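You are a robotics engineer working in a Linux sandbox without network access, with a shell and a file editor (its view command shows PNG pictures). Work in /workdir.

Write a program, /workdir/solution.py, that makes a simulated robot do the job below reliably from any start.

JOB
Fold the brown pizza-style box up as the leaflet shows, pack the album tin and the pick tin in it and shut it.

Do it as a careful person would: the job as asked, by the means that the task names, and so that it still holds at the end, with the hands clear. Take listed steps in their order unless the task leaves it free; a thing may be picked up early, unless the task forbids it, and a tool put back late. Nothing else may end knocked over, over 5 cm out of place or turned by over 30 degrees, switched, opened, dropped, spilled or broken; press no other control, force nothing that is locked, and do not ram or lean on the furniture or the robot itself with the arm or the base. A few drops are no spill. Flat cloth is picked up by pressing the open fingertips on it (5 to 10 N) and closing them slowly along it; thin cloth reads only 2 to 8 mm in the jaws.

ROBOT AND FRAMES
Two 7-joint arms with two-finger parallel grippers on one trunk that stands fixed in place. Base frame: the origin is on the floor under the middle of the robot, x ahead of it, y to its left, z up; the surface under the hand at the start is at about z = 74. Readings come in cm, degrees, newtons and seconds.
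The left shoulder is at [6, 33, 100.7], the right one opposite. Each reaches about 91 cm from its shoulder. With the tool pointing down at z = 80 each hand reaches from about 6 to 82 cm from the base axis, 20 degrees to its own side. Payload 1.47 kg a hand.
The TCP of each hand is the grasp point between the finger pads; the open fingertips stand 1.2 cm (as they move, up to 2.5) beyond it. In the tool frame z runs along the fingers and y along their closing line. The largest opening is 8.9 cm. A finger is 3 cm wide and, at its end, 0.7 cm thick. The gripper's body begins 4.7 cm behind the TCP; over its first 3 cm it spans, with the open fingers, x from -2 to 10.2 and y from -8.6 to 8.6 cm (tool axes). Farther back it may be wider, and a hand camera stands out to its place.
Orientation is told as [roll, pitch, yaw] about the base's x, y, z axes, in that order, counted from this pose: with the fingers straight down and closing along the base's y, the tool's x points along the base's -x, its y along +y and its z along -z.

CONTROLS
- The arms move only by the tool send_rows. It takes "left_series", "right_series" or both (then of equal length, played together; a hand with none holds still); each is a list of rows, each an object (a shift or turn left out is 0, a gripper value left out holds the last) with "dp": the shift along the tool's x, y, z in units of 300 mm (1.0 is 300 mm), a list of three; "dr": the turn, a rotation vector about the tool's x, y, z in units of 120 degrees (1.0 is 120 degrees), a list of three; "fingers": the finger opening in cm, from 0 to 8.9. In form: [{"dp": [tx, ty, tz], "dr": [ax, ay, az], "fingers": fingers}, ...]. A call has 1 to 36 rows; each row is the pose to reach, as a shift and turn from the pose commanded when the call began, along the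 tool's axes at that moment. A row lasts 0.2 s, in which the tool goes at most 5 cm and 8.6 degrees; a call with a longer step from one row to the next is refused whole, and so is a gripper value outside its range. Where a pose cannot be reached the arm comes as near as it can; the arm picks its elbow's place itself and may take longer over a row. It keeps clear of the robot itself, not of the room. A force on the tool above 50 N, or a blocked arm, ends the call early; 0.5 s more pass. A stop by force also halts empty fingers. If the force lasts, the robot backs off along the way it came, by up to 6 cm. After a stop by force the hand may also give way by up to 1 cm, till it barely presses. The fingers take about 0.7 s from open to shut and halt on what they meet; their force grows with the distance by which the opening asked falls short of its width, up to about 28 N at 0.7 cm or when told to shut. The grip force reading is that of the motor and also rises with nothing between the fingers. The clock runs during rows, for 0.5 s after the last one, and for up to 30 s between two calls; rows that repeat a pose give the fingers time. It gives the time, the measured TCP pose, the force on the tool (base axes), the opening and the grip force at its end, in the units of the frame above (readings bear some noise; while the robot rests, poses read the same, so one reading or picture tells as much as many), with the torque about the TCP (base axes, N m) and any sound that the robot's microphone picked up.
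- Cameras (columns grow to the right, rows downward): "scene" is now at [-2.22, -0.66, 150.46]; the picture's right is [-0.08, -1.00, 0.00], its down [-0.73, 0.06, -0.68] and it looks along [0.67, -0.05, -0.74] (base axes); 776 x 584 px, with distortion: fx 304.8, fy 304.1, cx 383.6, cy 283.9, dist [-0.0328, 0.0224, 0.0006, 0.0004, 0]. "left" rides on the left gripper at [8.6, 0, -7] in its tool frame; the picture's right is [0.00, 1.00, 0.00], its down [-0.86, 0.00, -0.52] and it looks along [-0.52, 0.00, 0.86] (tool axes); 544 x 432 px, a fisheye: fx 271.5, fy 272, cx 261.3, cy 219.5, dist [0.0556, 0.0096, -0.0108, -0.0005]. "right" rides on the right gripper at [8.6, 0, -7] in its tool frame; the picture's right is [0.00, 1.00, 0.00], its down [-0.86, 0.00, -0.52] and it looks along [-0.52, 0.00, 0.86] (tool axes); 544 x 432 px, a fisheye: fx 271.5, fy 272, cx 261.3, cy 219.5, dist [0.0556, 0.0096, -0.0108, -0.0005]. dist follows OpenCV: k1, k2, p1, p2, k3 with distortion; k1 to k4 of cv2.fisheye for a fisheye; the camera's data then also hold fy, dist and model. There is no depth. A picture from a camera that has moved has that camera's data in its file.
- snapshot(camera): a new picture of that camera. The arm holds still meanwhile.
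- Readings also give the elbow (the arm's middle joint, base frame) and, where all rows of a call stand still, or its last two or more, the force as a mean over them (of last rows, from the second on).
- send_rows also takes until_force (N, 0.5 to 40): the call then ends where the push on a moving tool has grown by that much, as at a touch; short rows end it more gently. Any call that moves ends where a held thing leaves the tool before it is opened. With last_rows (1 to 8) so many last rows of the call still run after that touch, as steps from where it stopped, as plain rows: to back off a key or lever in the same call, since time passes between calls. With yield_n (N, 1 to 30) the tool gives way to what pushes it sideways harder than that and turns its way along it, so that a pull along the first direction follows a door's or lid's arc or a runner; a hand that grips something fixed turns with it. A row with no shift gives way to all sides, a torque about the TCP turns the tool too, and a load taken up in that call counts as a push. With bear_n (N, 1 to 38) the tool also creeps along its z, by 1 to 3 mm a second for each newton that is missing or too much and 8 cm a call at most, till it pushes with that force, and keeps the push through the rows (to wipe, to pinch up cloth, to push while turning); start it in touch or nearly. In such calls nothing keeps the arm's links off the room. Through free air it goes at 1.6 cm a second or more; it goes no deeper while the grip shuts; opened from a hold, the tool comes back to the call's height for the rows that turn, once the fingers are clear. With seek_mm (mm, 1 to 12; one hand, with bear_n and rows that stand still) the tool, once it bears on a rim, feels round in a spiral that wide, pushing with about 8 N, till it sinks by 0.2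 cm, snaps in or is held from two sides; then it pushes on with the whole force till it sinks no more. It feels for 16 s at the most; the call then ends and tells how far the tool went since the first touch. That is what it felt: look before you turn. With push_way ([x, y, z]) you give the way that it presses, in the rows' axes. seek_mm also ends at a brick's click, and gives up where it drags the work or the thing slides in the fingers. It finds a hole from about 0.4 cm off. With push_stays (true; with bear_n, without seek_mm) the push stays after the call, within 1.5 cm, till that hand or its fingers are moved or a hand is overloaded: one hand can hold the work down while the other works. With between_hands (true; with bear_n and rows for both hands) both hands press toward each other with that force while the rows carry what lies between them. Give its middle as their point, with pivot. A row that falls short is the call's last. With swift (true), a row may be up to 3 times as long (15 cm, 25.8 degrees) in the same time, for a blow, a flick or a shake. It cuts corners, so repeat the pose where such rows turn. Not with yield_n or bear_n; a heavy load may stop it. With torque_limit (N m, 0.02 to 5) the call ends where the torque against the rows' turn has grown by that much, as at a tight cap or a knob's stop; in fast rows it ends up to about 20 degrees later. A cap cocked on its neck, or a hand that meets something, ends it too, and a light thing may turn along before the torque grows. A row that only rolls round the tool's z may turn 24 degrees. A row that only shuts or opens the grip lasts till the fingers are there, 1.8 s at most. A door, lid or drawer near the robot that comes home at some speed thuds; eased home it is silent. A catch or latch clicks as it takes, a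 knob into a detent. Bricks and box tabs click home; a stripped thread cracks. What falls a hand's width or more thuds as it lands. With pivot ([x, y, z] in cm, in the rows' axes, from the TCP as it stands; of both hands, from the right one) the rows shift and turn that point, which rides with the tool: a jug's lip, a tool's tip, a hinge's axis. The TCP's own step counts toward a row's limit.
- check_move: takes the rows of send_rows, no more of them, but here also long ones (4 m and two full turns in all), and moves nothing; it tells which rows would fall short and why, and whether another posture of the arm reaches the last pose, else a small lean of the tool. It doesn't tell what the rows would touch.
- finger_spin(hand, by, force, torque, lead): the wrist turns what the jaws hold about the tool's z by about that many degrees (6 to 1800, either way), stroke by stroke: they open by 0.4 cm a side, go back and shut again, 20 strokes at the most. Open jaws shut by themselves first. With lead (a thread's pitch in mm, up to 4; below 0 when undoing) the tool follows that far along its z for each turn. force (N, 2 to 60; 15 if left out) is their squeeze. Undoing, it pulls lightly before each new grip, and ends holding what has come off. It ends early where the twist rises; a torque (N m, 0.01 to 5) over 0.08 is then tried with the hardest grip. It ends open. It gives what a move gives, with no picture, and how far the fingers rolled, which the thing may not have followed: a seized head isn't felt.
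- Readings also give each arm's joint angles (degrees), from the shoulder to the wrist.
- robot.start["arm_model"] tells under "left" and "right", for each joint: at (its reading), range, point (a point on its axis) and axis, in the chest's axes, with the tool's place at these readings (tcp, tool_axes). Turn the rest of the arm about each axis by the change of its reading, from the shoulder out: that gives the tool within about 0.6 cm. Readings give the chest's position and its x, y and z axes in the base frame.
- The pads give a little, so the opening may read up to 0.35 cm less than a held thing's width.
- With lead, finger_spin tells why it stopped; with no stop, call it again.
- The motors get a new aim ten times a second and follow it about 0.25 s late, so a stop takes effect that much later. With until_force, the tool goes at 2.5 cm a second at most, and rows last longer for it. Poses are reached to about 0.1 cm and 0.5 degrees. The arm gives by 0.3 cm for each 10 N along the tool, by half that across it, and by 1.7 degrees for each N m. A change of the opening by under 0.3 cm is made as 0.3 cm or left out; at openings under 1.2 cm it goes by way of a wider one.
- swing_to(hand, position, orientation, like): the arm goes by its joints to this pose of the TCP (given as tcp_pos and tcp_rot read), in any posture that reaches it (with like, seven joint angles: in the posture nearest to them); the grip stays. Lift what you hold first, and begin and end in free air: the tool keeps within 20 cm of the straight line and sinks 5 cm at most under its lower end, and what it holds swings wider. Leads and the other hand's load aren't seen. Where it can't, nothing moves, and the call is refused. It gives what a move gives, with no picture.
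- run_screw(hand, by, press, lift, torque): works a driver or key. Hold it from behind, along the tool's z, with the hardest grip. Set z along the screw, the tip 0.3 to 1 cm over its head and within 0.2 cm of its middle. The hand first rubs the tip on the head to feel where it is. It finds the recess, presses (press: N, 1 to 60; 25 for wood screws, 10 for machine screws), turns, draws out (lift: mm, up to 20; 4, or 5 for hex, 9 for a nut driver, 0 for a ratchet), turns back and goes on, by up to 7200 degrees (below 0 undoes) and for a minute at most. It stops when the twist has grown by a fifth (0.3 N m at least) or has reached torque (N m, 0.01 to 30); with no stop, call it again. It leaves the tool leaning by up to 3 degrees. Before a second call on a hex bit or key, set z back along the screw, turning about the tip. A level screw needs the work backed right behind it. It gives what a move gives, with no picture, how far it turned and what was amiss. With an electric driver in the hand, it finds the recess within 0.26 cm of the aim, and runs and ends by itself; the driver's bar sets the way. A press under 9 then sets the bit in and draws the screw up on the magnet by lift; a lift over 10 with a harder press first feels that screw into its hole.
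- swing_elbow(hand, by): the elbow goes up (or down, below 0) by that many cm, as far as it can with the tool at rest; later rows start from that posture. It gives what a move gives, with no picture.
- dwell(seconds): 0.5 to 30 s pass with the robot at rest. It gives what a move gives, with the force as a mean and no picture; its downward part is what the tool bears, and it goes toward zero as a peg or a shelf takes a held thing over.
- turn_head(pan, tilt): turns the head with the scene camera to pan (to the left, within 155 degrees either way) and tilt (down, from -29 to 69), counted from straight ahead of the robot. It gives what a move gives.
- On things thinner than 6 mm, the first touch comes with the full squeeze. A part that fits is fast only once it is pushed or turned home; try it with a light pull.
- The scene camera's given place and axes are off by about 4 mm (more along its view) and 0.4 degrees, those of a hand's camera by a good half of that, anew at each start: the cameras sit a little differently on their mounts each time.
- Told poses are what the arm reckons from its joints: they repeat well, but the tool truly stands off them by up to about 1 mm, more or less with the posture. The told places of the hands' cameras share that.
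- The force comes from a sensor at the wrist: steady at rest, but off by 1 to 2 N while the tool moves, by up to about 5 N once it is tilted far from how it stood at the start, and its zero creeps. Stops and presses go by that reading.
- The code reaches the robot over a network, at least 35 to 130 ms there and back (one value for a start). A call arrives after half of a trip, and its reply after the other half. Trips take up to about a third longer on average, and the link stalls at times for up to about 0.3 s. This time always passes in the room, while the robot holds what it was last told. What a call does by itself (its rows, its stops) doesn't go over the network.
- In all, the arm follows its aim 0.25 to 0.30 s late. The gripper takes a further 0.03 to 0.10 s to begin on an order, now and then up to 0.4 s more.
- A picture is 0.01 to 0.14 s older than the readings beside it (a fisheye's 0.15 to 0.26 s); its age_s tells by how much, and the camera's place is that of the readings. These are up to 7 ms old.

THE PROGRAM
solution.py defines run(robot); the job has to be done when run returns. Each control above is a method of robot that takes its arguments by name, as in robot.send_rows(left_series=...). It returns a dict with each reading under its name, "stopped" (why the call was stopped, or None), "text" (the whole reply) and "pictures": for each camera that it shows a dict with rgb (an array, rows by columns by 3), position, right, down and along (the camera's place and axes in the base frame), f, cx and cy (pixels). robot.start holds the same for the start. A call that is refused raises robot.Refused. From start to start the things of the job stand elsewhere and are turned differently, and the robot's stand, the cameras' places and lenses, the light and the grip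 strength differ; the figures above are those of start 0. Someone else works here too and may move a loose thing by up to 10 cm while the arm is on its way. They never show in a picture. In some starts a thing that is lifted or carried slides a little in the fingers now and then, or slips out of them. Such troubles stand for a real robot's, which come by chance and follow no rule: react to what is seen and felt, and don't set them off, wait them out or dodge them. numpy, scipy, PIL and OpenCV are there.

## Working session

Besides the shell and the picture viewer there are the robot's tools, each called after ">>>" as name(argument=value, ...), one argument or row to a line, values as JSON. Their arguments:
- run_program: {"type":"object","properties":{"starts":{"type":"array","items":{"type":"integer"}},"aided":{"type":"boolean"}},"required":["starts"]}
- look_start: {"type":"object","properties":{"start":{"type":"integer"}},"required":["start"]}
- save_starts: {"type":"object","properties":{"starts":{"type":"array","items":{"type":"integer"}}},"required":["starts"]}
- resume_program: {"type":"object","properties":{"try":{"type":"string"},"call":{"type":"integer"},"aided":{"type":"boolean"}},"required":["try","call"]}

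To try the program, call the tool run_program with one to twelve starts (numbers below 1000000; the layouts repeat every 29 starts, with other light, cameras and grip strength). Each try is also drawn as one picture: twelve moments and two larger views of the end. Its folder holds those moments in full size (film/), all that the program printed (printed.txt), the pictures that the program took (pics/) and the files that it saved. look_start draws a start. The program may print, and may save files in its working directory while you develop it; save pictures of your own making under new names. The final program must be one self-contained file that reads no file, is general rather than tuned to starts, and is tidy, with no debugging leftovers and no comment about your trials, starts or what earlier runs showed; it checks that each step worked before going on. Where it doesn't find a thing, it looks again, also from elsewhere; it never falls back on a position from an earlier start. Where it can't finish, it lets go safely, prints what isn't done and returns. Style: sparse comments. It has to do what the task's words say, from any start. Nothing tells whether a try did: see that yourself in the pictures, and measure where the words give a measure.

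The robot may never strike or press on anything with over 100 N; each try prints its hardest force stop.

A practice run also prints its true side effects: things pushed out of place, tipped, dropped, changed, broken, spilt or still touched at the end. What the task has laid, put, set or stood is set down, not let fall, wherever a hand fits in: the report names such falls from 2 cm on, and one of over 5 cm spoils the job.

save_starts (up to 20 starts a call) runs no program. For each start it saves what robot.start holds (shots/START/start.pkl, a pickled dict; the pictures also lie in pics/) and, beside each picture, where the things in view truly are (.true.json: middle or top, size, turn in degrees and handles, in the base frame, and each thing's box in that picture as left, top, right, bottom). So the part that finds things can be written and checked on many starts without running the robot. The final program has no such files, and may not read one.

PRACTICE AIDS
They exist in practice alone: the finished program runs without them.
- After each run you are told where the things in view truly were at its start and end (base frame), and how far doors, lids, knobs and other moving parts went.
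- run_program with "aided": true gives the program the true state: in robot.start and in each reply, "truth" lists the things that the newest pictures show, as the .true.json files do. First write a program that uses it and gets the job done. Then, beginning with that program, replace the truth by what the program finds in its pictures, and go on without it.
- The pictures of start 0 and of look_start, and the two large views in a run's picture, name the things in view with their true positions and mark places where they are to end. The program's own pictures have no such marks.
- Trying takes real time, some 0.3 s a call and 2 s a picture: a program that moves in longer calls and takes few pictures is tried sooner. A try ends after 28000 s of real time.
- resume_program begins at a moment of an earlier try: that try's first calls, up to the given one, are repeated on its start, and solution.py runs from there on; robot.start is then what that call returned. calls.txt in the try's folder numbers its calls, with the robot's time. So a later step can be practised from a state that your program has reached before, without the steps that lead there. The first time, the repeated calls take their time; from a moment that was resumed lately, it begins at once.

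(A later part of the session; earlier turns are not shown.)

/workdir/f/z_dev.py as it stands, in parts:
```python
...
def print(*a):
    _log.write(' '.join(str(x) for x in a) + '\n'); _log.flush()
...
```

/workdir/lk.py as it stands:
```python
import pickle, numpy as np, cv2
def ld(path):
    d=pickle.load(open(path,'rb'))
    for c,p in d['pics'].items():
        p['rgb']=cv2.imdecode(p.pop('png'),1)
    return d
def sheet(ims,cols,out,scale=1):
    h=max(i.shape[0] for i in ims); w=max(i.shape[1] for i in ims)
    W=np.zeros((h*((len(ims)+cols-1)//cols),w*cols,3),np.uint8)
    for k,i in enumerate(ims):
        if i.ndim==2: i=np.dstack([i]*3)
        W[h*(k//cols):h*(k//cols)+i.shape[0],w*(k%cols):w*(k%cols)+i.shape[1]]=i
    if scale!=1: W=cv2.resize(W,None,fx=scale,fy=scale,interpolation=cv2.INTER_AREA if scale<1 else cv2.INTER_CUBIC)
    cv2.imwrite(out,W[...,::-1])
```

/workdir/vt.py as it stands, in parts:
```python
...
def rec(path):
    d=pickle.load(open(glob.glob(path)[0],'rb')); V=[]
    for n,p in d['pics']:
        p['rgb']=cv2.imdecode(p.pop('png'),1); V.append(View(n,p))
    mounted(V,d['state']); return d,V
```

>>> run_program(
  starts=[31,54,30,47],
  aided=true,
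)

```text
start 31: the program ran to its end; ended at 712 s after 418 calls; force stops 0; side effects: none; picture: runs/046_start31/film.png
truly, at the start (base frame, cm): brown pizza-style box middle [60.5, -24.9, 74.1], turned -180.0 degrees; album tin middle [81.2, -17.8, 74.9], turned 1.0 degrees; brown pizza-style box inside top [60.5, -25.0, 74.3], turned -180.0 degrees; pick tin middle [82.3, -29.4, 74.8], turned -151.0 degrees; brown pizza-style box right lid wing middle [49.9, -45.4, 74.1], turned to 0.0 degrees (shut 90.0, open 0.0); brown pizza-style box right back ear middle [48.8, -35.2, 74.1], turned to 0.0 degrees (shut 90.0, open 0.0); brown pizza-style box lid middle [60.6, -45.0, 74.1], turned to 0.0 degrees (shut 90.0, open 0.0); brown pizza-style box right front ear middle [48.6, -14.7, 74.1], turned to -0.0 degrees (shut 90.0, open 0.0); brown pizza-style box lid flap middle [60.7, -54.3, 74.1], turned to 0.0 degrees (shut 90.0, open 0.0); brown pizza-style box inner wall middle [60.4, -8.6, 74.1], turned to -0.0 degrees (shut 90.0, open 0.0); brown pizza-style box back wall middle [60.6, -35.2, 74.1], turned to -0.0 degrees (shut 90.0, open 0.0); brown pizza-style box wall top middle [60.4, -11.6, 74.1], turned to -0.0 degrees (shut 90.0, open 0.0); brown pizza-style box right side middle [48.7, -25.0, 74.1], turned to 0.0 degrees (shut 90.0, open 0.0); brown pizza-style box front wall middle [60.4, -14.5, 74.1], turned to -0.0 degrees (shut 90.0, open 0.0); brown pizza-style box left lid wing middle [71.4, -45.2, 74.1], turned to 0.0 degrees (shut 90.0, open 0.0); brown pizza-style box left back ear middle [72.4, -35.0, 74.1], turned to 0.0 degrees (shut 90.0, open 0.0)
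truly, at the end (base frame, cm): brown pizza-style box middle [52.2, 0.7, 74.1], turned -180.0 degrees; brown pizza-style box wall top middle [52.1, 8.0, 79.5], turned to 88.7 degrees (shut 90.0, open 0.0); brown pizza-style box front wall middle [52.1, 8.4, 76.8], turned to 89.5 degrees (shut 90.0, open 0.0); brown pizza-style box inner wall middle [52.1, 7.6, 76.9], turned to 90.6 degrees (shut 90.0, open 0.0); brown pizza-style box lid flap middle [52.1, 7.2, 76.9], turned to 86.1 degrees (shut 90.0, open 0.0); brown pizza-style box lid middle [52.2, 0.0, 79.3], turned to 93.7 degrees (shut 90.0, open 0.0); brown pizza-style box left front ear middle [58.4, 8.1, 76.8], turned to 89.6 degrees (shut 90.0, open 0.0); brown pizza-style box left lid wing middle [60.7, 0.3, 77.2], turned to 94.1 degrees (shut 90.0, open 0.0); brown pizza-style box right lid wing middle [43.6, 0.2, 77.2], turned to 93.8 degrees (shut 90.0, open 0.0); brown pizza-style box left side middle [61.4, 0.7, 76.8], turned to 89.5 degrees (shut 90.0, open 0.0); brown pizza-style box back wall middle [52.2, -7.1, 76.8], turned to 87.7 degrees (shut 90.0, open 0.0); brown pizza-style box right side middle [43.0, 0.6, 76.8], turned to 89.5 degrees (shut 90.0, open 0.0); brown pizza-style box left back ear middle [58.5, -6.6, 76.8], turned to 89.5 degrees (shut 90.0, open 0.0); mallet stick middle [75.8, 17.6, 75.9], turned -90.0 degrees; mallet stick middle [75.8, 22.5, 75.9], turned -90.0 degrees; mallet head middle [64.3, 32.5, 75.1], turned 90.0 degrees
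truly, parts that move: brown pizza-style box right lid wing turns from 90 (shut) to 0 (open) degrees: 0 at the start, 0 to 161.2 on the way, 93.8 at the end; brown pizza-style box right back ear turns from 90 (shut) to 0 (open) degrees: 0 at the start, -3.5 to 159.2 on the way, 89.6 at the end; brown pizza-style box lid turns from 90 (shut) to 0 (open) degrees: 0 at the start, -0.2 to 93.7 on the way, 93.7 at the end; brown pizza-style box right front ear turns from 90 (shut) to 0 (open) degrees: -0 at the start, -3.5 to 142.2 on the way, 89.6 at the end; brown pizza-style box lid flap turns from 90 (shut) to 0 (open) degrees: 0 at the start, -0.4 to 102.5 on the way, 86.1 at the end; brown pizza-style box inner wall turns from 90 (shut) to 0 (open) degrees: -0 at the start, -0 to 109 on the way, 90.6 at the end; brown pizza-style box back wall turns from 90 (shut) to 0 (open) degrees: -0 at the start, -0.2 to 90.5 on the way, 87.7 at the end; brown pizza-style box wall top turns from 90 (shut) to 0 (open) degrees: -0 at the start, -0 to 111.8 on the way, 88.7 at the end

start 54: the program ran to its end; ended at 581 s after 327 calls; force stops 0; side effects: none; picture: runs/046_start54/film.png
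truly, at the start (base frame, cm): brown pizza-style box middle [49.3, 13.9, 74.1], turned 162.0 degrees; album tin middle [74.2, 33.5, 74.9], turned -129.0 degrees; brown pizza-style box inside top [49.3, 13.8, 74.3], turned 162.0 degrees; pick tin middle [75.8, 10.1, 74.8], turned -137.0 degrees; brown pizza-style box inner wall middle [54.3, 29.4, 74.1], turned to -0.0 degrees (shut 90.0, open 0.0); brown pizza-style box left lid wing middle [53.2, -8.8, 74.1], turned to 0.0 degrees (shut 90.0, open 0.0); brown pizza-style box left back ear middle [57.4, 0.5, 74.1], turned to 0.0 degrees (shut 90.0, open 0.0); brown pizza-style box wall top middle [53.4, 26.6, 74.1], turned to -0.0 degrees (shut 90.0, open 0.0); brown pizza-style box back wall middle [46.1, 4.1, 74.1], turned to -0.0 degrees (shut 90.0, open 0.0); brown pizza-style box lid middle [43.1, -5.2, 74.1], turned to -0.0 degrees (shut 90.0, open 0.0); brown pizza-style box right front ear middle [41.2, 27.3, 74.1], turned to -0.0 degrees (shut 90.0, open 0.0); brown pizza-style box front wall middle [52.5, 23.8, 74.1], turned to -0.0 degrees (shut 90.0, open 0.0); brown pizza-style box left side middle [60.5, 10.3, 74.1], turned to -0.0 degrees (shut 90.0, open 0.0); brown pizza-style box lid flap middle [40.2, -14.1, 74.1], turned to 0.0 degrees (shut 90.0, open 0.0); brown pizza-style box right lid wing middle [32.8, -2.2, 74.1], turned to 0.0 degrees (shut 90.0, open 0.0); brown pizza-style box right back ear middle [34.9, 7.8, 74.1], turned to 0.0 degrees (shut 90.0, open 0.0)
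truly, at the end (base frame, cm): brown pizza-style box middle [50.0, 0.0, 74.1], turned -180.0 degrees; album tin middle [74.2, 33.5, 74.9], turned -129.0 degrees; brown pizza-style box inside top [50.0, -0.1, 74.3], turned -180.0 degrees; pick tin middle [75.8, 10.1, 74.8], turned -137.0 degrees; brown pizza-style box lid flap middle [50.0, -23.1, 88.4], turned to 51.0 degrees (shut 90.0, open 0.0); brown pizza-style box right lid wing middle [41.5, -16.5, 83.6], turned to 94.7 degrees (shut 90.0, open 0.0); brown pizza-style box lid middle [50.0, -17.4, 81.8], turned to -0.0 degrees (shut 90.0, open 0.0); brown pizza-style box left lid wing middle [58.5, -16.4, 83.6], turned to 95.2 degrees (shut 90.0, open 0.0); brown pizza-style box wall top middle [50.0, 7.4, 79.5], turned to 88.6 degrees (shut 90.0, open 0.0); brown pizza-style box right front ear middle [43.7, 7.4, 76.8], turned to 89.6 degrees (shut 90.0, open 0.0); brown pizza-style box back wall middle [50.0, -9.7, 75.8], turned to 38.1 degrees (shut 90.0, open 0.0); brown pizza-style box right back ear middle [43.7, -7.2, 76.8], turned to 92.4 degrees (shut 90.0, open 0.0); brown pizza-style box front wall middle [50.0, 7.7, 76.8], turned to 89.5 degrees (shut 90.0, open 0.0); brown pizza-style box inner wall middle [50.0, 7.0, 76.9], turned to 90.6 degrees (shut 90.0, open 0.0); yellow t-shirt middle [62.5, -45.8, 76.6], its own corners (two of the hem, then the upper outer ends) [[57.0, -48.1, 74.6], [59.6, -43.4, 74.2], [63.4, -49.1, 74.1], [62.4, -31.2, 74.7]], the middle of its top edge [66.5, -42.0, 74.2], 20% lying open; brown pizza-style box left front ear middle [56.2, 7.4, 76.8], turned to 89.6 degrees (shut 90.0, open 0.0)
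truly, parts that move: brown pizza-style box inner wall turns from 90 (shut) to 0 (open) degrees: -0 at the start, -0 to 108.8 on the way, 90.6 at the end; brown pizza-style box left lid wing turns from 90 (shut) to 0 (open) degrees: 0 at the start, 0 to 162.5 on the way, 95.2 at the end; brown pizza-style box left back ear turns from 90 (shut) to 0 (open) degrees: 0 at the start, -4.4 to 162.1 on the way, 93.7 at the end; brown pizza-style box wall top turns from 90 (shut) to 0 (open) degrees: -0 at the start, -0 to 110.6 on the way, 88.6 at the end; brown pizza-style box back wall turns from 90 (shut) to 0 (open) degrees: -0 at the start, -0.2 to 90.6 on the way, 38.1 at the end; brown pizza-style box lid turns from 90 (shut) to 0 (open) degrees: -0 at the start, -0.1 to 13.9 on the way, -0 at the end; brown pizza-style box right front ear turns from 90 (shut) to 0 (open) degrees: -0 at the start, -2.2 to 142.5 on the way, 89.6 at the end; brown pizza-style box front wall turns from 90 (shut) to 0 (open) degrees: -0 at the start, -0 to 91.4 on the way, 89.5 at the end

start 30: the program ran to its end; ended at 767 s after 462 calls; force stops 0; side effects: none; picture: runs/046_start30/film.png
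truly, at the start (base frame, cm): brown pizza-style box middle [64.0, -14.0, 74.1], turned 10.0 degrees; album tin middle [81.9, -5.7, 74.9], turned -106.0 degrees; brown pizza-style box inside top [64.0, -13.8, 74.3], turned 10.0 degrees; pick tin middle [81.4, -29.2, 74.8], turned 108.0 degrees; brown pizza-style box left lid wing middle [49.8, 4.3, 74.1], turned to 0.0 degrees (shut 90.0, open 0.0); brown pizza-style box lid flap middle [58.8, 15.0, 74.1], turned to -0.0 degrees (shut 90.0, open 0.0); brown pizza-style box lid middle [60.4, 5.8, 74.1], turned to 0.0 degrees (shut 90.0, open 0.0); brown pizza-style box left back ear middle [50.6, -6.0, 74.1], turned to 0.0 degrees (shut 90.0, open 0.0); brown pizza-style box back wall middle [62.2, -3.8, 74.1], turned to 0.0 degrees (shut 90.0, open 0.0); brown pizza-style box right lid wing middle [70.9, 8.0, 74.1], turned to 0.0 degrees (shut 90.0, open 0.0); brown pizza-style box left side middle [52.4, -16.1, 74.1], turned to -0.0 degrees (shut 90.0, open 0.0); brown pizza-style box left front ear middle [54.2, -26.2, 74.1], turned to -0.0 degrees (shut 90.0, open 0.0); mallet stick middle [75.8, 17.6, 75.9], turned -90.0 degrees; mallet head middle [64.3, 32.5, 75.1], turned 90.0 degrees; mallet stick middle [75.8, 22.5, 75.9], turned -90.0 degrees; brown pizza-style box right back ear middle [73.8, -1.8, 74.1], turned to 0.0 degrees (shut 90.0, open 0.0)
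truly, at the end (base frame, cm): brown pizza-style box middle [52.0, 0.2, 74.1], turned 180.0 degrees; brown pizza-style box wall top middle [52.0, 7.6, 79.5], turned to 87.6 degrees (shut 90.0, open 0.0); brown pizza-style box lid flap middle [52.0, 6.8, 77.3], turned to 87.6 degrees (shut 90.0, open 0.0); brown pizza-style box front wall middle [52.0, 7.9, 76.8], turned to 89.5 degrees (shut 90.0, open 0.0); brown pizza-style box inner wall middle [52.0, 7.2, 76.9], turned to 91.6 degrees (shut 90.0, open 0.0); brown pizza-style box lid middle [52.0, -0.5, 79.5], turned to 92.1 degrees (shut 90.0, open 0.0); brown pizza-style box left front ear middle [58.3, 7.5, 76.8], turned to 89.6 degrees (shut 90.0, open 0.0); brown pizza-style box right lid wing middle [43.5, -0.1, 77.5], turned to 94.6 degrees (shut 90.0, open 0.0); brown pizza-style box left lid wing middle [60.6, -0.2, 77.5], turned to 92.2 degrees (shut 90.0, open 0.0); brown pizza-style box back wall middle [52.0, -7.5, 76.8], turned to 87.6 degrees (shut 90.0, open 0.0); brown pizza-style box right side middle [42.8, 0.3, 76.8], turned to 89.3 degrees (shut 90.0, open 0.0); brown pizza-style box left side middle [61.2, 0.2, 76.8], turned to 89.5 degrees (shut 90.0, open 0.0); brown pizza-style box left back ear middle [58.2, -7.1, 76.8], turned to 89.5 degrees (shut 90.0, open 0.0); mallet stick middle [75.8, 17.6, 75.9], turned -90.0 degrees; mallet stick middle [75.8, 22.5, 75.9], turned -90.0 degrees; mallet head middle [64.3, 32.5, 75.1], turned 90.0 degrees
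truly, parts that move: brown pizza-style box left lid wing turns from 90 (shut) to 0 (open) degrees: 0 at the start, 0 to 158.2 on the way, 92.2 at the end; brown pizza-style box lid flap turns from 90 (shut) to 0 (open) degrees: -0 at the start, -0 to 105.1 on the way, 87.6 at the end; brown pizza-style box lid turns from 90 (shut) to 0 (open) degrees: 0 at the start, -0.2 to 92.1 on the way, 92.1 at the end; brown pizza-style box left back ear turns from 90 (shut) to 0 (open) degrees: 0 at the start, -2.9 to 164.4 on the way, 89.5 at the end; brown pizza-style box back wall turns from 90 (shut) to 0 (open) degrees: 0 at the start, -0.2 to 90.5 on the way, 87.6 at the end; brown pizza-style box right lid wing turns from 90 (shut) to 0 (open) degrees: 0 at the start, 0 to 162.5 on the way, 94.6 at the end; brown pizza-style box left side turns from 90 (shut) to 0 (open) degrees: -0 at the start, -0 to 135.9 on the way, 89.5 at the end; brown pizza-style box left front ear turns from 90 (shut) to 0 (open) degrees: -0 at the start, -2.9 to 146.8 on the way, 89.6 at the end

start 47: the program ran to its end; ended at 755 s after 457 calls; force stops 0; side effects: none; picture: runs/046_start47/film.png
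truly, at the start (base frame, cm): brown pizza-style box middle [63.4, -25.7, 74.1], turned 149.0 degrees; album tin middle [71.5, -0.9, 74.9], turned -56.0 degrees; brown pizza-style box inside top [63.3, -25.9, 74.3], turned 149.0 degrees; pick tin middle [83.0, -18.4, 74.8], turned -120.0 degrees; brown pizza-style box lid middle [53.0, -42.9, 74.1], turned to 0.0 degrees (shut 90.0, open 0.0); brown pizza-style box right lid wing middle [43.6, -37.6, 74.1], turned to 0.0 degrees (shut 90.0, open 0.0); brown pizza-style box lid flap middle [48.1, -50.9, 74.1], turned to 0.0 degrees (shut 90.0, open 0.0); brown pizza-style box back wall middle [58.1, -34.5, 74.1], turned to -0.0 degrees (shut 90.0, open 0.0); brown pizza-style box right back ear middle [48.0, -28.3, 74.1], turned to 0.0 degrees (shut 90.0, open 0.0); brown pizza-style box left lid wing middle [61.9, -48.8, 74.1], turned to 0.0 degrees (shut 90.0, open 0.0); brown pizza-style box right front ear middle [58.7, -10.8, 74.1], turned to -0.0 degrees (shut 90.0, open 0.0); brown pizza-style box left back ear middle [68.2, -40.6, 74.1], turned to 0.0 degrees (shut 90.0, open 0.0); mallet stick middle [75.8, 17.6, 75.9], turned -90.0 degrees; brown pizza-style box right side middle [53.4, -19.6, 74.1], turned to -0.0 degrees (shut 90.0, open 0.0); brown pizza-style box inner wall middle [71.9, -11.8, 74.1], turned to 0.0 degrees (shut 90.0, open 0.0); brown pizza-style box wall top middle [70.4, -14.3, 74.1], turned to -0.0 degrees (shut 90.0, open 0.0)
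truly, at the end (base frame, cm): brown pizza-style box middle [52.1, 0.4, 74.1], turned -179.0 degrees; brown pizza-style box wall top middle [52.0, 7.8, 79.5], turned to 89.6 degrees (shut 90.0, open 0.0); brown pizza-style box front wall middle [52.0, 8.1, 76.8], turned to 89.5 degrees (shut 90.0, open 0.0); brown pizza-style box inner wall middle [52.0, 7.4, 76.8], turned to 89.7 degrees (shut 90.0, open 0.0); brown pizza-style box lid flap middle [52.0, 7.0, 76.9], turned to 86.0 degrees (shut 90.0, open 0.0); brown pizza-style box left front ear middle [58.3, 7.8, 76.8], turned to 89.6 degrees (shut 90.0, open 0.0); brown pizza-style box lid middle [52.1, -0.3, 79.3], turned to 93.8 degrees (shut 90.0, open 0.0); brown pizza-style box left lid wing middle [60.7, 0.1, 77.2], turned to 93.7 degrees (shut 90.0, open 0.0); brown pizza-style box right lid wing middle [43.6, -0.1, 77.2], turned to 93.9 degrees (shut 90.0, open 0.0); brown pizza-style box back wall middle [52.2, -7.3, 76.8], turned to 87.7 degrees (shut 90.0, open 0.0); brown pizza-style box left side middle [61.3, 0.5, 76.8], turned to 89.5 degrees (shut 90.0, open 0.0); brown pizza-style box right side middle [43.0, 0.3, 76.8], turned to 89.5 degrees (shut 90.0, open 0.0); brown pizza-style box left back ear middle [58.5, -6.8, 76.8], turned to 89.5 degrees (shut 90.0, open 0.0); mallet stick middle [75.6, 18.6, 75.9], turned -97.0 degrees; mallet head middle [64.3, 32.5, 75.1], turned 90.0 degrees; mallet stick middle [76.2, 23.4, 75.9], turned -97.0 degrees
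truly, parts that move: brown pizza-style box lid turns from 90 (shut) to 0 (open) degrees: 0 at the start, -0.1 to 93.8 on the way, 93.8 at the end; brown pizza-style box right lid wing turns from 90 (shut) to 0 (open) degrees: 0 at the start, 0 to 161.3 on the way, 93.9 at the end; brown pizza-style box lid flap turns from 90 (shut) to 0 (open) degrees: 0 at the start, 0 to 102.1 on the way, 86 at the end; brown pizza-style box back wall turns from 90 (shut) to 0 (open) degrees: -0 at the start, -0.3 to 90.5 on the way, 87.7 at the end; brown pizza-style box right back ear turns from 90 (shut) to 0 (open) degrees: 0 at the start, -2.5 to 158.2 on the way, 89.6 at the end; brown pizza-style box left lid wing turns from 90 (shut) to 0 (open) degrees: 0 at the start, 0 to 161 on the way, 93.7 at the end; brown pizza-style box right front ear turns from 90 (shut) to 0 (open) degrees: -0 at the start, -2.5 to 142.8 on the way, 89.6 at the end; brown pizza-style box left back ear turns from 90 (shut) to 0 (open) degrees: 0 at the start, -5 to 163.8 on the way, 89.5 at the end
```

```bash
cd /workdir; python3 q.py 046 047 048 049
```

```text
== 046_start30

[0]S0|[12] disc1 True [ 0.5 0. -0.41]|L2|
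[16]S1|slip[26]|L3|L4|L5|L6|[59] cal7 [-0.01 -0.01 -0.02] [ 0.13 0.09 -0.07 -0. -0.02 -0.11] [-0. -0.16 0.12 -0.1 0.06 0.1 ] table 39.85000000000026 9.0|
[59]S2|L9 s+=80(79)|L11|L13 s-=80(78)|
[154]S3|L15|L17 s+=75(74) e++=84(85) s-=75(75) e-+=80(82)|L19 e+-=96(95) e--=92(92)|
[266]S4|L21 top=61(60)|L23 front=46(46) top=55(53)|
[333]S5|[386] HEARD click, click|L25 front=83(90) top=90(81) inner=90(98) s+=90(89) e++=90(90) s-=90(89) e-+=90(90)|L26 front=90(90) top=90(87) inner=90(92)|Fmax23|
[407]S6|L28|L30 w+=94(93)|L32|L34 w+=91(92) w-=97(95)|L36 flap=51(50)|
[548]S7|L38 back=39(39)|
[581]S8|L40|t41s(82,-6)|t42r(82,-6)|t43r(73,-11)|t44r(73,-11)|t45r(69,-13)|t46r(69,-13)|[645] conf47 True q0.74|touch[648]|t48r(48,-1)|L49|
[656]S9|t50s(82,-29)|t51r(81,-29)|t52r(72,-29)|t53r(72,-29)|t54r(72,-29)|touch[698]|t56r(56,-1)|L57|
[707]S10|slip[746]|slip[750]|L59 back=89(88) lid=90(92) flap=90(88)|DONE
== 046_start31

[0]S0|[11] disc1 True [ 0.5 -0.1 -0.57]|L2|
[16]S1|L3 q0.84 52.5 -13.5 -2.9 [ 0.17  0.44 -0.02]|L4 q0.85 50.5 -11.2 -0.6 [ 0.21  0.37 -0.07]|L5 q0.85 50.5 -11.2 -0.7 [ 0.21  0.4  -0.09]|[52] cal6 [ 0.01 -0.04 -0.09] [ 0.24 0.22 0.04 0.01 -0.15 -0.12] [ 0.04 -0.01 0.31 -0.02 -0.02 0.08] table 40.15000000000026 9.0|
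[52]S2|L8 s-=80(79)|L10|L12 s+=80(79)|
[145]S3|L14 s+=76(75) e++=85(86) s-=74(75) e-+=80(82)|L16 e+-=95(94) e--=93(-1)|
[231]S4|L18 s+=79(75) e--=93(92)|L20 top=62(61) s+=80(79)|L22 front=45(45) top=59(56)|
[316]S5|slip[345]|slip[348]|[363] HEARD click, click|L24 front=82(90) top=90(81) inner=90(98) s+=89(89) e++=90(90) s-=90(89) e-+=90(90)|L25 front=90(90) top=90(88) inner=90(92)|Fmax26|
[385]S6|L27 w+=96(95)|L29|L31 w-=95(94)|L33 flap=49(50)|
[511]S7|L35 back=39(39)|
[543]S8|L37 back=37(37) e+-=92(94)|t38s(82,-18)|t39r(81,-18)|t40r(69,-18)|t41r(69,-18)|[596] conf42 True q0.74|touch[599]|t43r(49,-1)|L44|
[607]S9|t45s(83,-29)|t46r(82,-29)|t47r(69,-29)|t48r(69,-29)|[642] conf49 True q0.70|touch[645]|t50r(56,-1)|L51|
[654]S10|L53 back=88(88) lid=91(94) flap=90(86)|DONE
== 046_start47

[0]S0|[11] disc1 True [ 0.1 -0.3 1.46]|L2 q0.93 63.4 -25.4 -31.4 [-0.04  0.34  0.11]|
[16]S1|L3 q0.91 56.6 -15.8 -28.3 [-0.12  0.33 -0.18]|L4|slip[59]|L5|L6|L7 q0.90 50.6 -10.2 -3.1 [-0.01  0.33 -0.22]|L8|L9 q0.88 50.2 -10.1 -1.6 [0.04 0.32 0.15]|L10 q0.90 50.3 -10.1 -1.7 [0.08 0.32 0.05]|[112] cal11 [-0.01 0.06 0.2 ] [-0.01 0.23 -0.15 0.13 -0.21 0.08] [ 0.18 -0.02 -0.12 -0.02 -0.03 -0.2 ] table 40.15000000000026 9.0|
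[112]S2|L13 s-=80(79)|L15|L17 s+=80(80)|
[201]S3|L19 s+=76(75) e++=84(86) s-=75(76) e-+=80(82)|L21 e+-=95(95) s-=72(73) e--=93(-1)|
[287]S4|L23 s+=81(80) e--=93(92)|L25 top=64(62)|L27 front=47(46) top=57(55)|
[371]S5|slip[399]|[413] HEARD click, click|L29 front=83(90) top=90(81) inner=90(98) s+=90(89) e++=90(90) s-=90(89) e-+=90(90)|L30 front=90(90) top=90(88) inner=90(91)|Fmax38|
[435]S6|L32 w+=95(94)|L34|L36 w-=95(94)|L38 flap=53(51)|
[555]S7|L40 back=39(39)|
[588]S8|[594] conf41 True q0.71|L42 flap=58(51)|t43s(70,7)|t44l(70,8)|t45l(69,13)|t46l(69,13)|[640] conf47 True q0.74|touch[643]|t48l(49,-1)|L49 back=36(38)|
[651]S9|t50s(84,-18)|t51r(83,-17)|t52r(69,-17)|t53r(69,-18)|touch[688]|t55r(56,-1)|L56|
[697]S10|L58 back=89(88) lid=90(94) flap=90(86) e--=94(90)|DONE
== 046_start54

[0]S0|[12] disc1 True [-0.3 0.1 0.07]|L2 q0.94 49.6 13.9 -18.2 [ 0.31 -0.01 -0.14]|
[17]S1|L3 q0.94 46.1 -3.3 -3.4 [ 0.36 -0.   -0.52]|L4 q0.91 45.4 -8.6 -0.7 [ 0.32 -0.05 -0.09]|L5 q0.92 45.4 -8.5 -0.6 [ 0.33 -0.01 -0.07]|[51] cal6 [ 0. -0.05 0.04] [ 0.06 0.12 0.34 0.13 -0. 0.1 ] [ 0.14 0.09 0.37 0.07 -0.03 -0. ] table 35.450000000000195 -3.0|
[51]S2|L8 s-=79(79)|L10|L12 s+=81(79)|
[145]S3|[150] conf13 True q0.74|L14 s+=76(75) e++=84(85) s-=74(75) e-+=80(82)|L16 e+-=94(94) e--=93(93)|
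[230]S4|L18 s+=80(80)|L20 top=62(61)|L22 front=47(46) top=56(55)|
[320]S5|slip[346]|slip[351]|[368] HEARD click, click|L24 front=83(90) top=90(81) inner=90(98) s+=89(89) e++=90(90) s-=90(89) e-+=90(90)|L25 front=90(90) top=90(88) inner=90(91)|Fmax20|
[390]S6|L27 w+=97(95)|L29|L31 w-=96(95)|L33 flap=52(51)|
[521]S7|L35 back=40(39)|
[553]S8|L37 flap=56(51)|tin38 scene None [  74.2   33.5   74.9 -129. ]|tin39 scene None [  74.2   33.5   74.9 -129. ]|tin40 scene None [  74.2   33.5   74.9 -129. ]|n run|step()|~~~~^^|File "solution.py", line 1117, in <lambda>|*[(f"pack the {tin.name}", lambda tin=tin: self.pack(tin)) for tin in TINS],|~~~~~~~~~^^^^^|File "solution.py", line 1056, in pack|self.until(lambda: packed, fetch, f"the {tin.name} doesn't get into the box", 6)|~~~~~~~~~~^^^^^^^^^^^^^^^^^^^^^^^^^^^^^^^^^^^^^^^^^^^^^^^^^^^^^^^^^^^^^^^^^^^^^^|File "solution.py", line 705, in until|action(n)|~~~~~~^^^|File "solution.py", line 1026, in fetch|place = self.spot(tin)|File "solution.py", line 994, in spot|raise Lost(f"the {tin.name} can't be found")|<run_path>.Lost: the album tin can't be found|
```

```bash
cd /workdir; for s in 47 30 31 54; do echo $s; sed -n '/STEP 0/,/STEP 2/p' runs/046_start$s/log.txt | grep look | cut -d' ' -f4-6 | tr '\n' ';'; echo; sed -n '/STEP 5/,/STEP 6/p' runs/046_start$s/log.txt | grep ' F\[' | sed 's/.*F//' | tr -d ' ' | tr '\n' ' '; echo;  sed -n '/STEP 10/,$p' runs/046_start$s/log.txt | grep ' F\[' | sed 's/.*F//' | tr -d ' ' | tr '\n' ' '; echo; done
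python3 - <<'E'
from vt import *
d,V=rec('runs/046_start54/001_disc.pkl')
import glob
ims=[cv2.imread(f)[...,::-1] for f in sorted(glob.glob('runs/046_start54/pics/*.png'))[:6]]
print(sorted(glob.glob('runs/046_start54/pics/*.png'))[:6])
sheet([i for i in ims if i.shape[1]==544][-2:]+[V[0].lens['rgb'][100:532,100:644]],3,'/tmp/m.png')
E
```

```text
47
63.4 -25.4 -31.4;56.6 -15.8 -28.3;54.7 -13.0 -24.7;52.2 -10.8 -10.6;51.1 -10.4 -5.6;50.6 -10.2 -3.1;50.4 -10.1 -2.0;50.2 -10.1 -1.6;50.3 -10.1 -1.7;
[-0.8,1.3,0.8]w8.78 [-0.5,-0.2,-0.4]w8.86 [-0.9,-1.9,-1.1]w8.89 [-0.5,-1.0,2.5]w5.83 [-1.0,-2.3,2.4]w4.93 [-1.6,-2.7,7.4]w4.97 [-6.3,-3.6,17.2]w4.9 [-10.8,-3.0,27.9]w4.97 [-13.9,-3.4,35.2]w5.04 [-1.5,-5.2,3.1]w3.67 [-1.8,-5.7,4.5]w3.1 [-1.6,-5.8,6.5]w2.23 [-3.6,-8.8,10.3]w1.8 [1.2,-4.9,4.6]w1.84 [-0.6,-5.8,8.1]w1.55 [1.5,-7.4,3.2]w1.33 [0.1,-0.2,4.8]w1.55 [0.1,-7.8,1.2]w0.97 [-7.6,-0.3,19.8]w0.0 
[-0.6,0.4,0.7]w0.0 [1.0,0.6,0.6]w4.0 [-0.2,0.0,0.4]w4.03 [-0.3,0.8,0.4]w4.03 [-0.1,2.9,1.1]w4.39 [0.4,3.9,1.9]w4.25 [-1.1,5.8,3.3]w4.28 [0.0,5.1,1.5]w4.25 [0.1,3.4,0.4]w4.18 [0.2,-1.2,0.8]w3.92 [0.0,-0.1,0.6]w3.89 [0.6,-1.1,0.4]w3.89 [-0.6,-0.3,2.7]w3.89 [-0.4,0.2,3.4]w3.89 
30
63.8 -13.9 -169.9;50.3 -16.0 -178.0;47.6 -16.1 178.8;46.9 -16.1 177.8;46.9 -16.1 177.8;
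[0.9,0.2,1.3]w8.76 [1.0,-0.9,0.1]w8.8 [0.9,-3.0,-1.5]w8.88 [0.4,-2.2,2.5]w5.88 [1.1,-2.1,2.6]w5.16 [-0.2,-1.3,5.8]w4.8 [-1.4,-2.1,10.6]w4.8 [-6.7,0.0,22.4]w5.04 [-0.5,-3.0,5.2]w4.08 [0.0,-3.4,5.8]w3.72 [-0.3,-3.4,7.9]w3.04 [-1.3,-7.0,10.2]w2.36 [-1.6,-5.7,11.2]w2.2 [-0.4,-5.2,7.8]w2.28 [-1.7,-5.2,9.9]w2.08 [2.0,-5.2,4.5]w2.12 [0.0,-6.4,8.6]w1.84 [2.8,-5.2,5.3]w1.92 [-0.4,-5.2,7.6]w1.72 [1.6,-4.9,4.3]w1.72 [0.2,-3.6,6.4]w1.6 [1.1,-6.4,4.6]w1.44 [1.3,-0.4,5.0]w1.6 [2.1,-6.6,2.5]w1.36 [2.8,1.9,3.1]w1.6 [2.5,-8.7,2.3]w0.96 [-5.0,-0.5,19.2]w0.0 
[0.4,-1.7,2.1]w0.0 [0.3,1.7,1.3]w4.0 [-0.5,2.0,1.4]w4.04 [0.0,2.8,1.1]w4.08 [-0.4,4.7,2.1]w4.12 [-1.8,6.5,3.6]w4.28 [-1.1,6.4,3.2]w4.48 [-1.4,5.9,2.3]w4.48 [0.1,5.1,0.2]w4.28 [-0.3,0.7,0.7]w4.16 [-0.3,-0.1,0.5]w4.0 [-0.8,0.6,1.6]w3.96 [-0.9,0.4,1.4]w3.96 [-0.5,0.7,1.5]w3.96 
31
60.6 -24.7 0.3;52.5 -13.5 -2.9;50.5 -11.2 -0.6;50.5 -11.2 -0.7;
[-0.2,-0.1,0.1]w8.8 [0.1,-1.2,-1.6]w8.83 [-0.1,-3.5,-2.4]w8.9 [-1.5,-2.3,1.1]w5.82 [0.1,-2.8,2.6]w5.06 [-1.5,-2.9,6.2]w4.99 [-5.3,-4.8,16.8]w4.83 [-8.0,-4.7,24.5]w4.8 [-0.2,-3.7,3.8]w3.97 [-3.2,-4.9,3.6]w3.55 [-1.4,-3.5,4.0]w3.04 [-2.1,-4.5,6.4]w2.18 [-1.7,-7.5,6.8]w1.6 [-2.2,-5.2,5.8]w1.57 [-1.2,-0.5,7.6]w1.54 [0.3,-6.0,3.5]w1.31 [-1.0,1.5,5.2]w1.57 [0.3,-8.3,2.0]w0.96 [-6.0,-0.6,19.5]w0.0 
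[-0.1,-1.3,1.0]w0.0 [-0.7,1.5,0.8]w4.0 [-1.5,1.7,1.0]w4.03 [-1.3,2.7,1.0]w4.03 [-1.1,4.4,1.4]w4.06 [-2.1,6.7,3.1]w4.16 [-1.9,7.0,3.7]w4.29 [-0.6,6.4,2.7]w4.22 [-0.3,4.5,0.7]w4.06 [-1.5,-0.3,1.5]w4.03 [-0.8,0.5,1.3]w4.0 [-1.1,-0.3,2.4]w4.0 [-1.8,0.6,3.5]w4.0 [-1.7,0.6,4.1]w4.0 
54
49.6 13.9 -18.2;46.1 -3.3 -3.4;45.4 -8.6 -0.7;45.4 -8.5 -0.6;
[-0.3,-0.3,-0.2]w8.83 [-0.4,-1.3,-1.7]w8.83 [-0.2,-3.7,-2.2]w8.87 [-0.2,-2.6,1.1]w5.79 [0.1,-3.5,1.7]w4.96 [-1.1,-1.8,3.7]w4.96 [-5.1,-3.5,14.0]w4.77 [-0.9,-3.0,2.8]w4.28 [-0.7,-3.4,3.9]w4.01 [0.3,-3.0,4.3]w3.65 [-0.5,-3.6,6.1]w2.96 [-4.8,-7.2,12.3]w2.36 [-2.8,-5.2,12.5]w2.2 [-2.0,-5.5,9.1]w2.24 [-2.4,-7.2,10.7]w1.84 [-1.4,-5.0,6.3]w1.88 [0.6,-4.4,8.7]w1.52 [-1.1,-5.8,6.7]w1.41 [1.6,0.6,4.4]w1.56 [0.3,-8.4,2.1]w0.97 [-6.3,0.2,19.5]w0.0 

['runs/046_start54/pics/000_left.png', 'runs/046_start54/pics/000_right.png', 'runs/046_start54/pics/000_scene.png', 'runs/046_start54/pics/006_left.png', 'runs/046_start54/pics/007_right.png', 'runs/046_start54/pics/010_scene.png']
```

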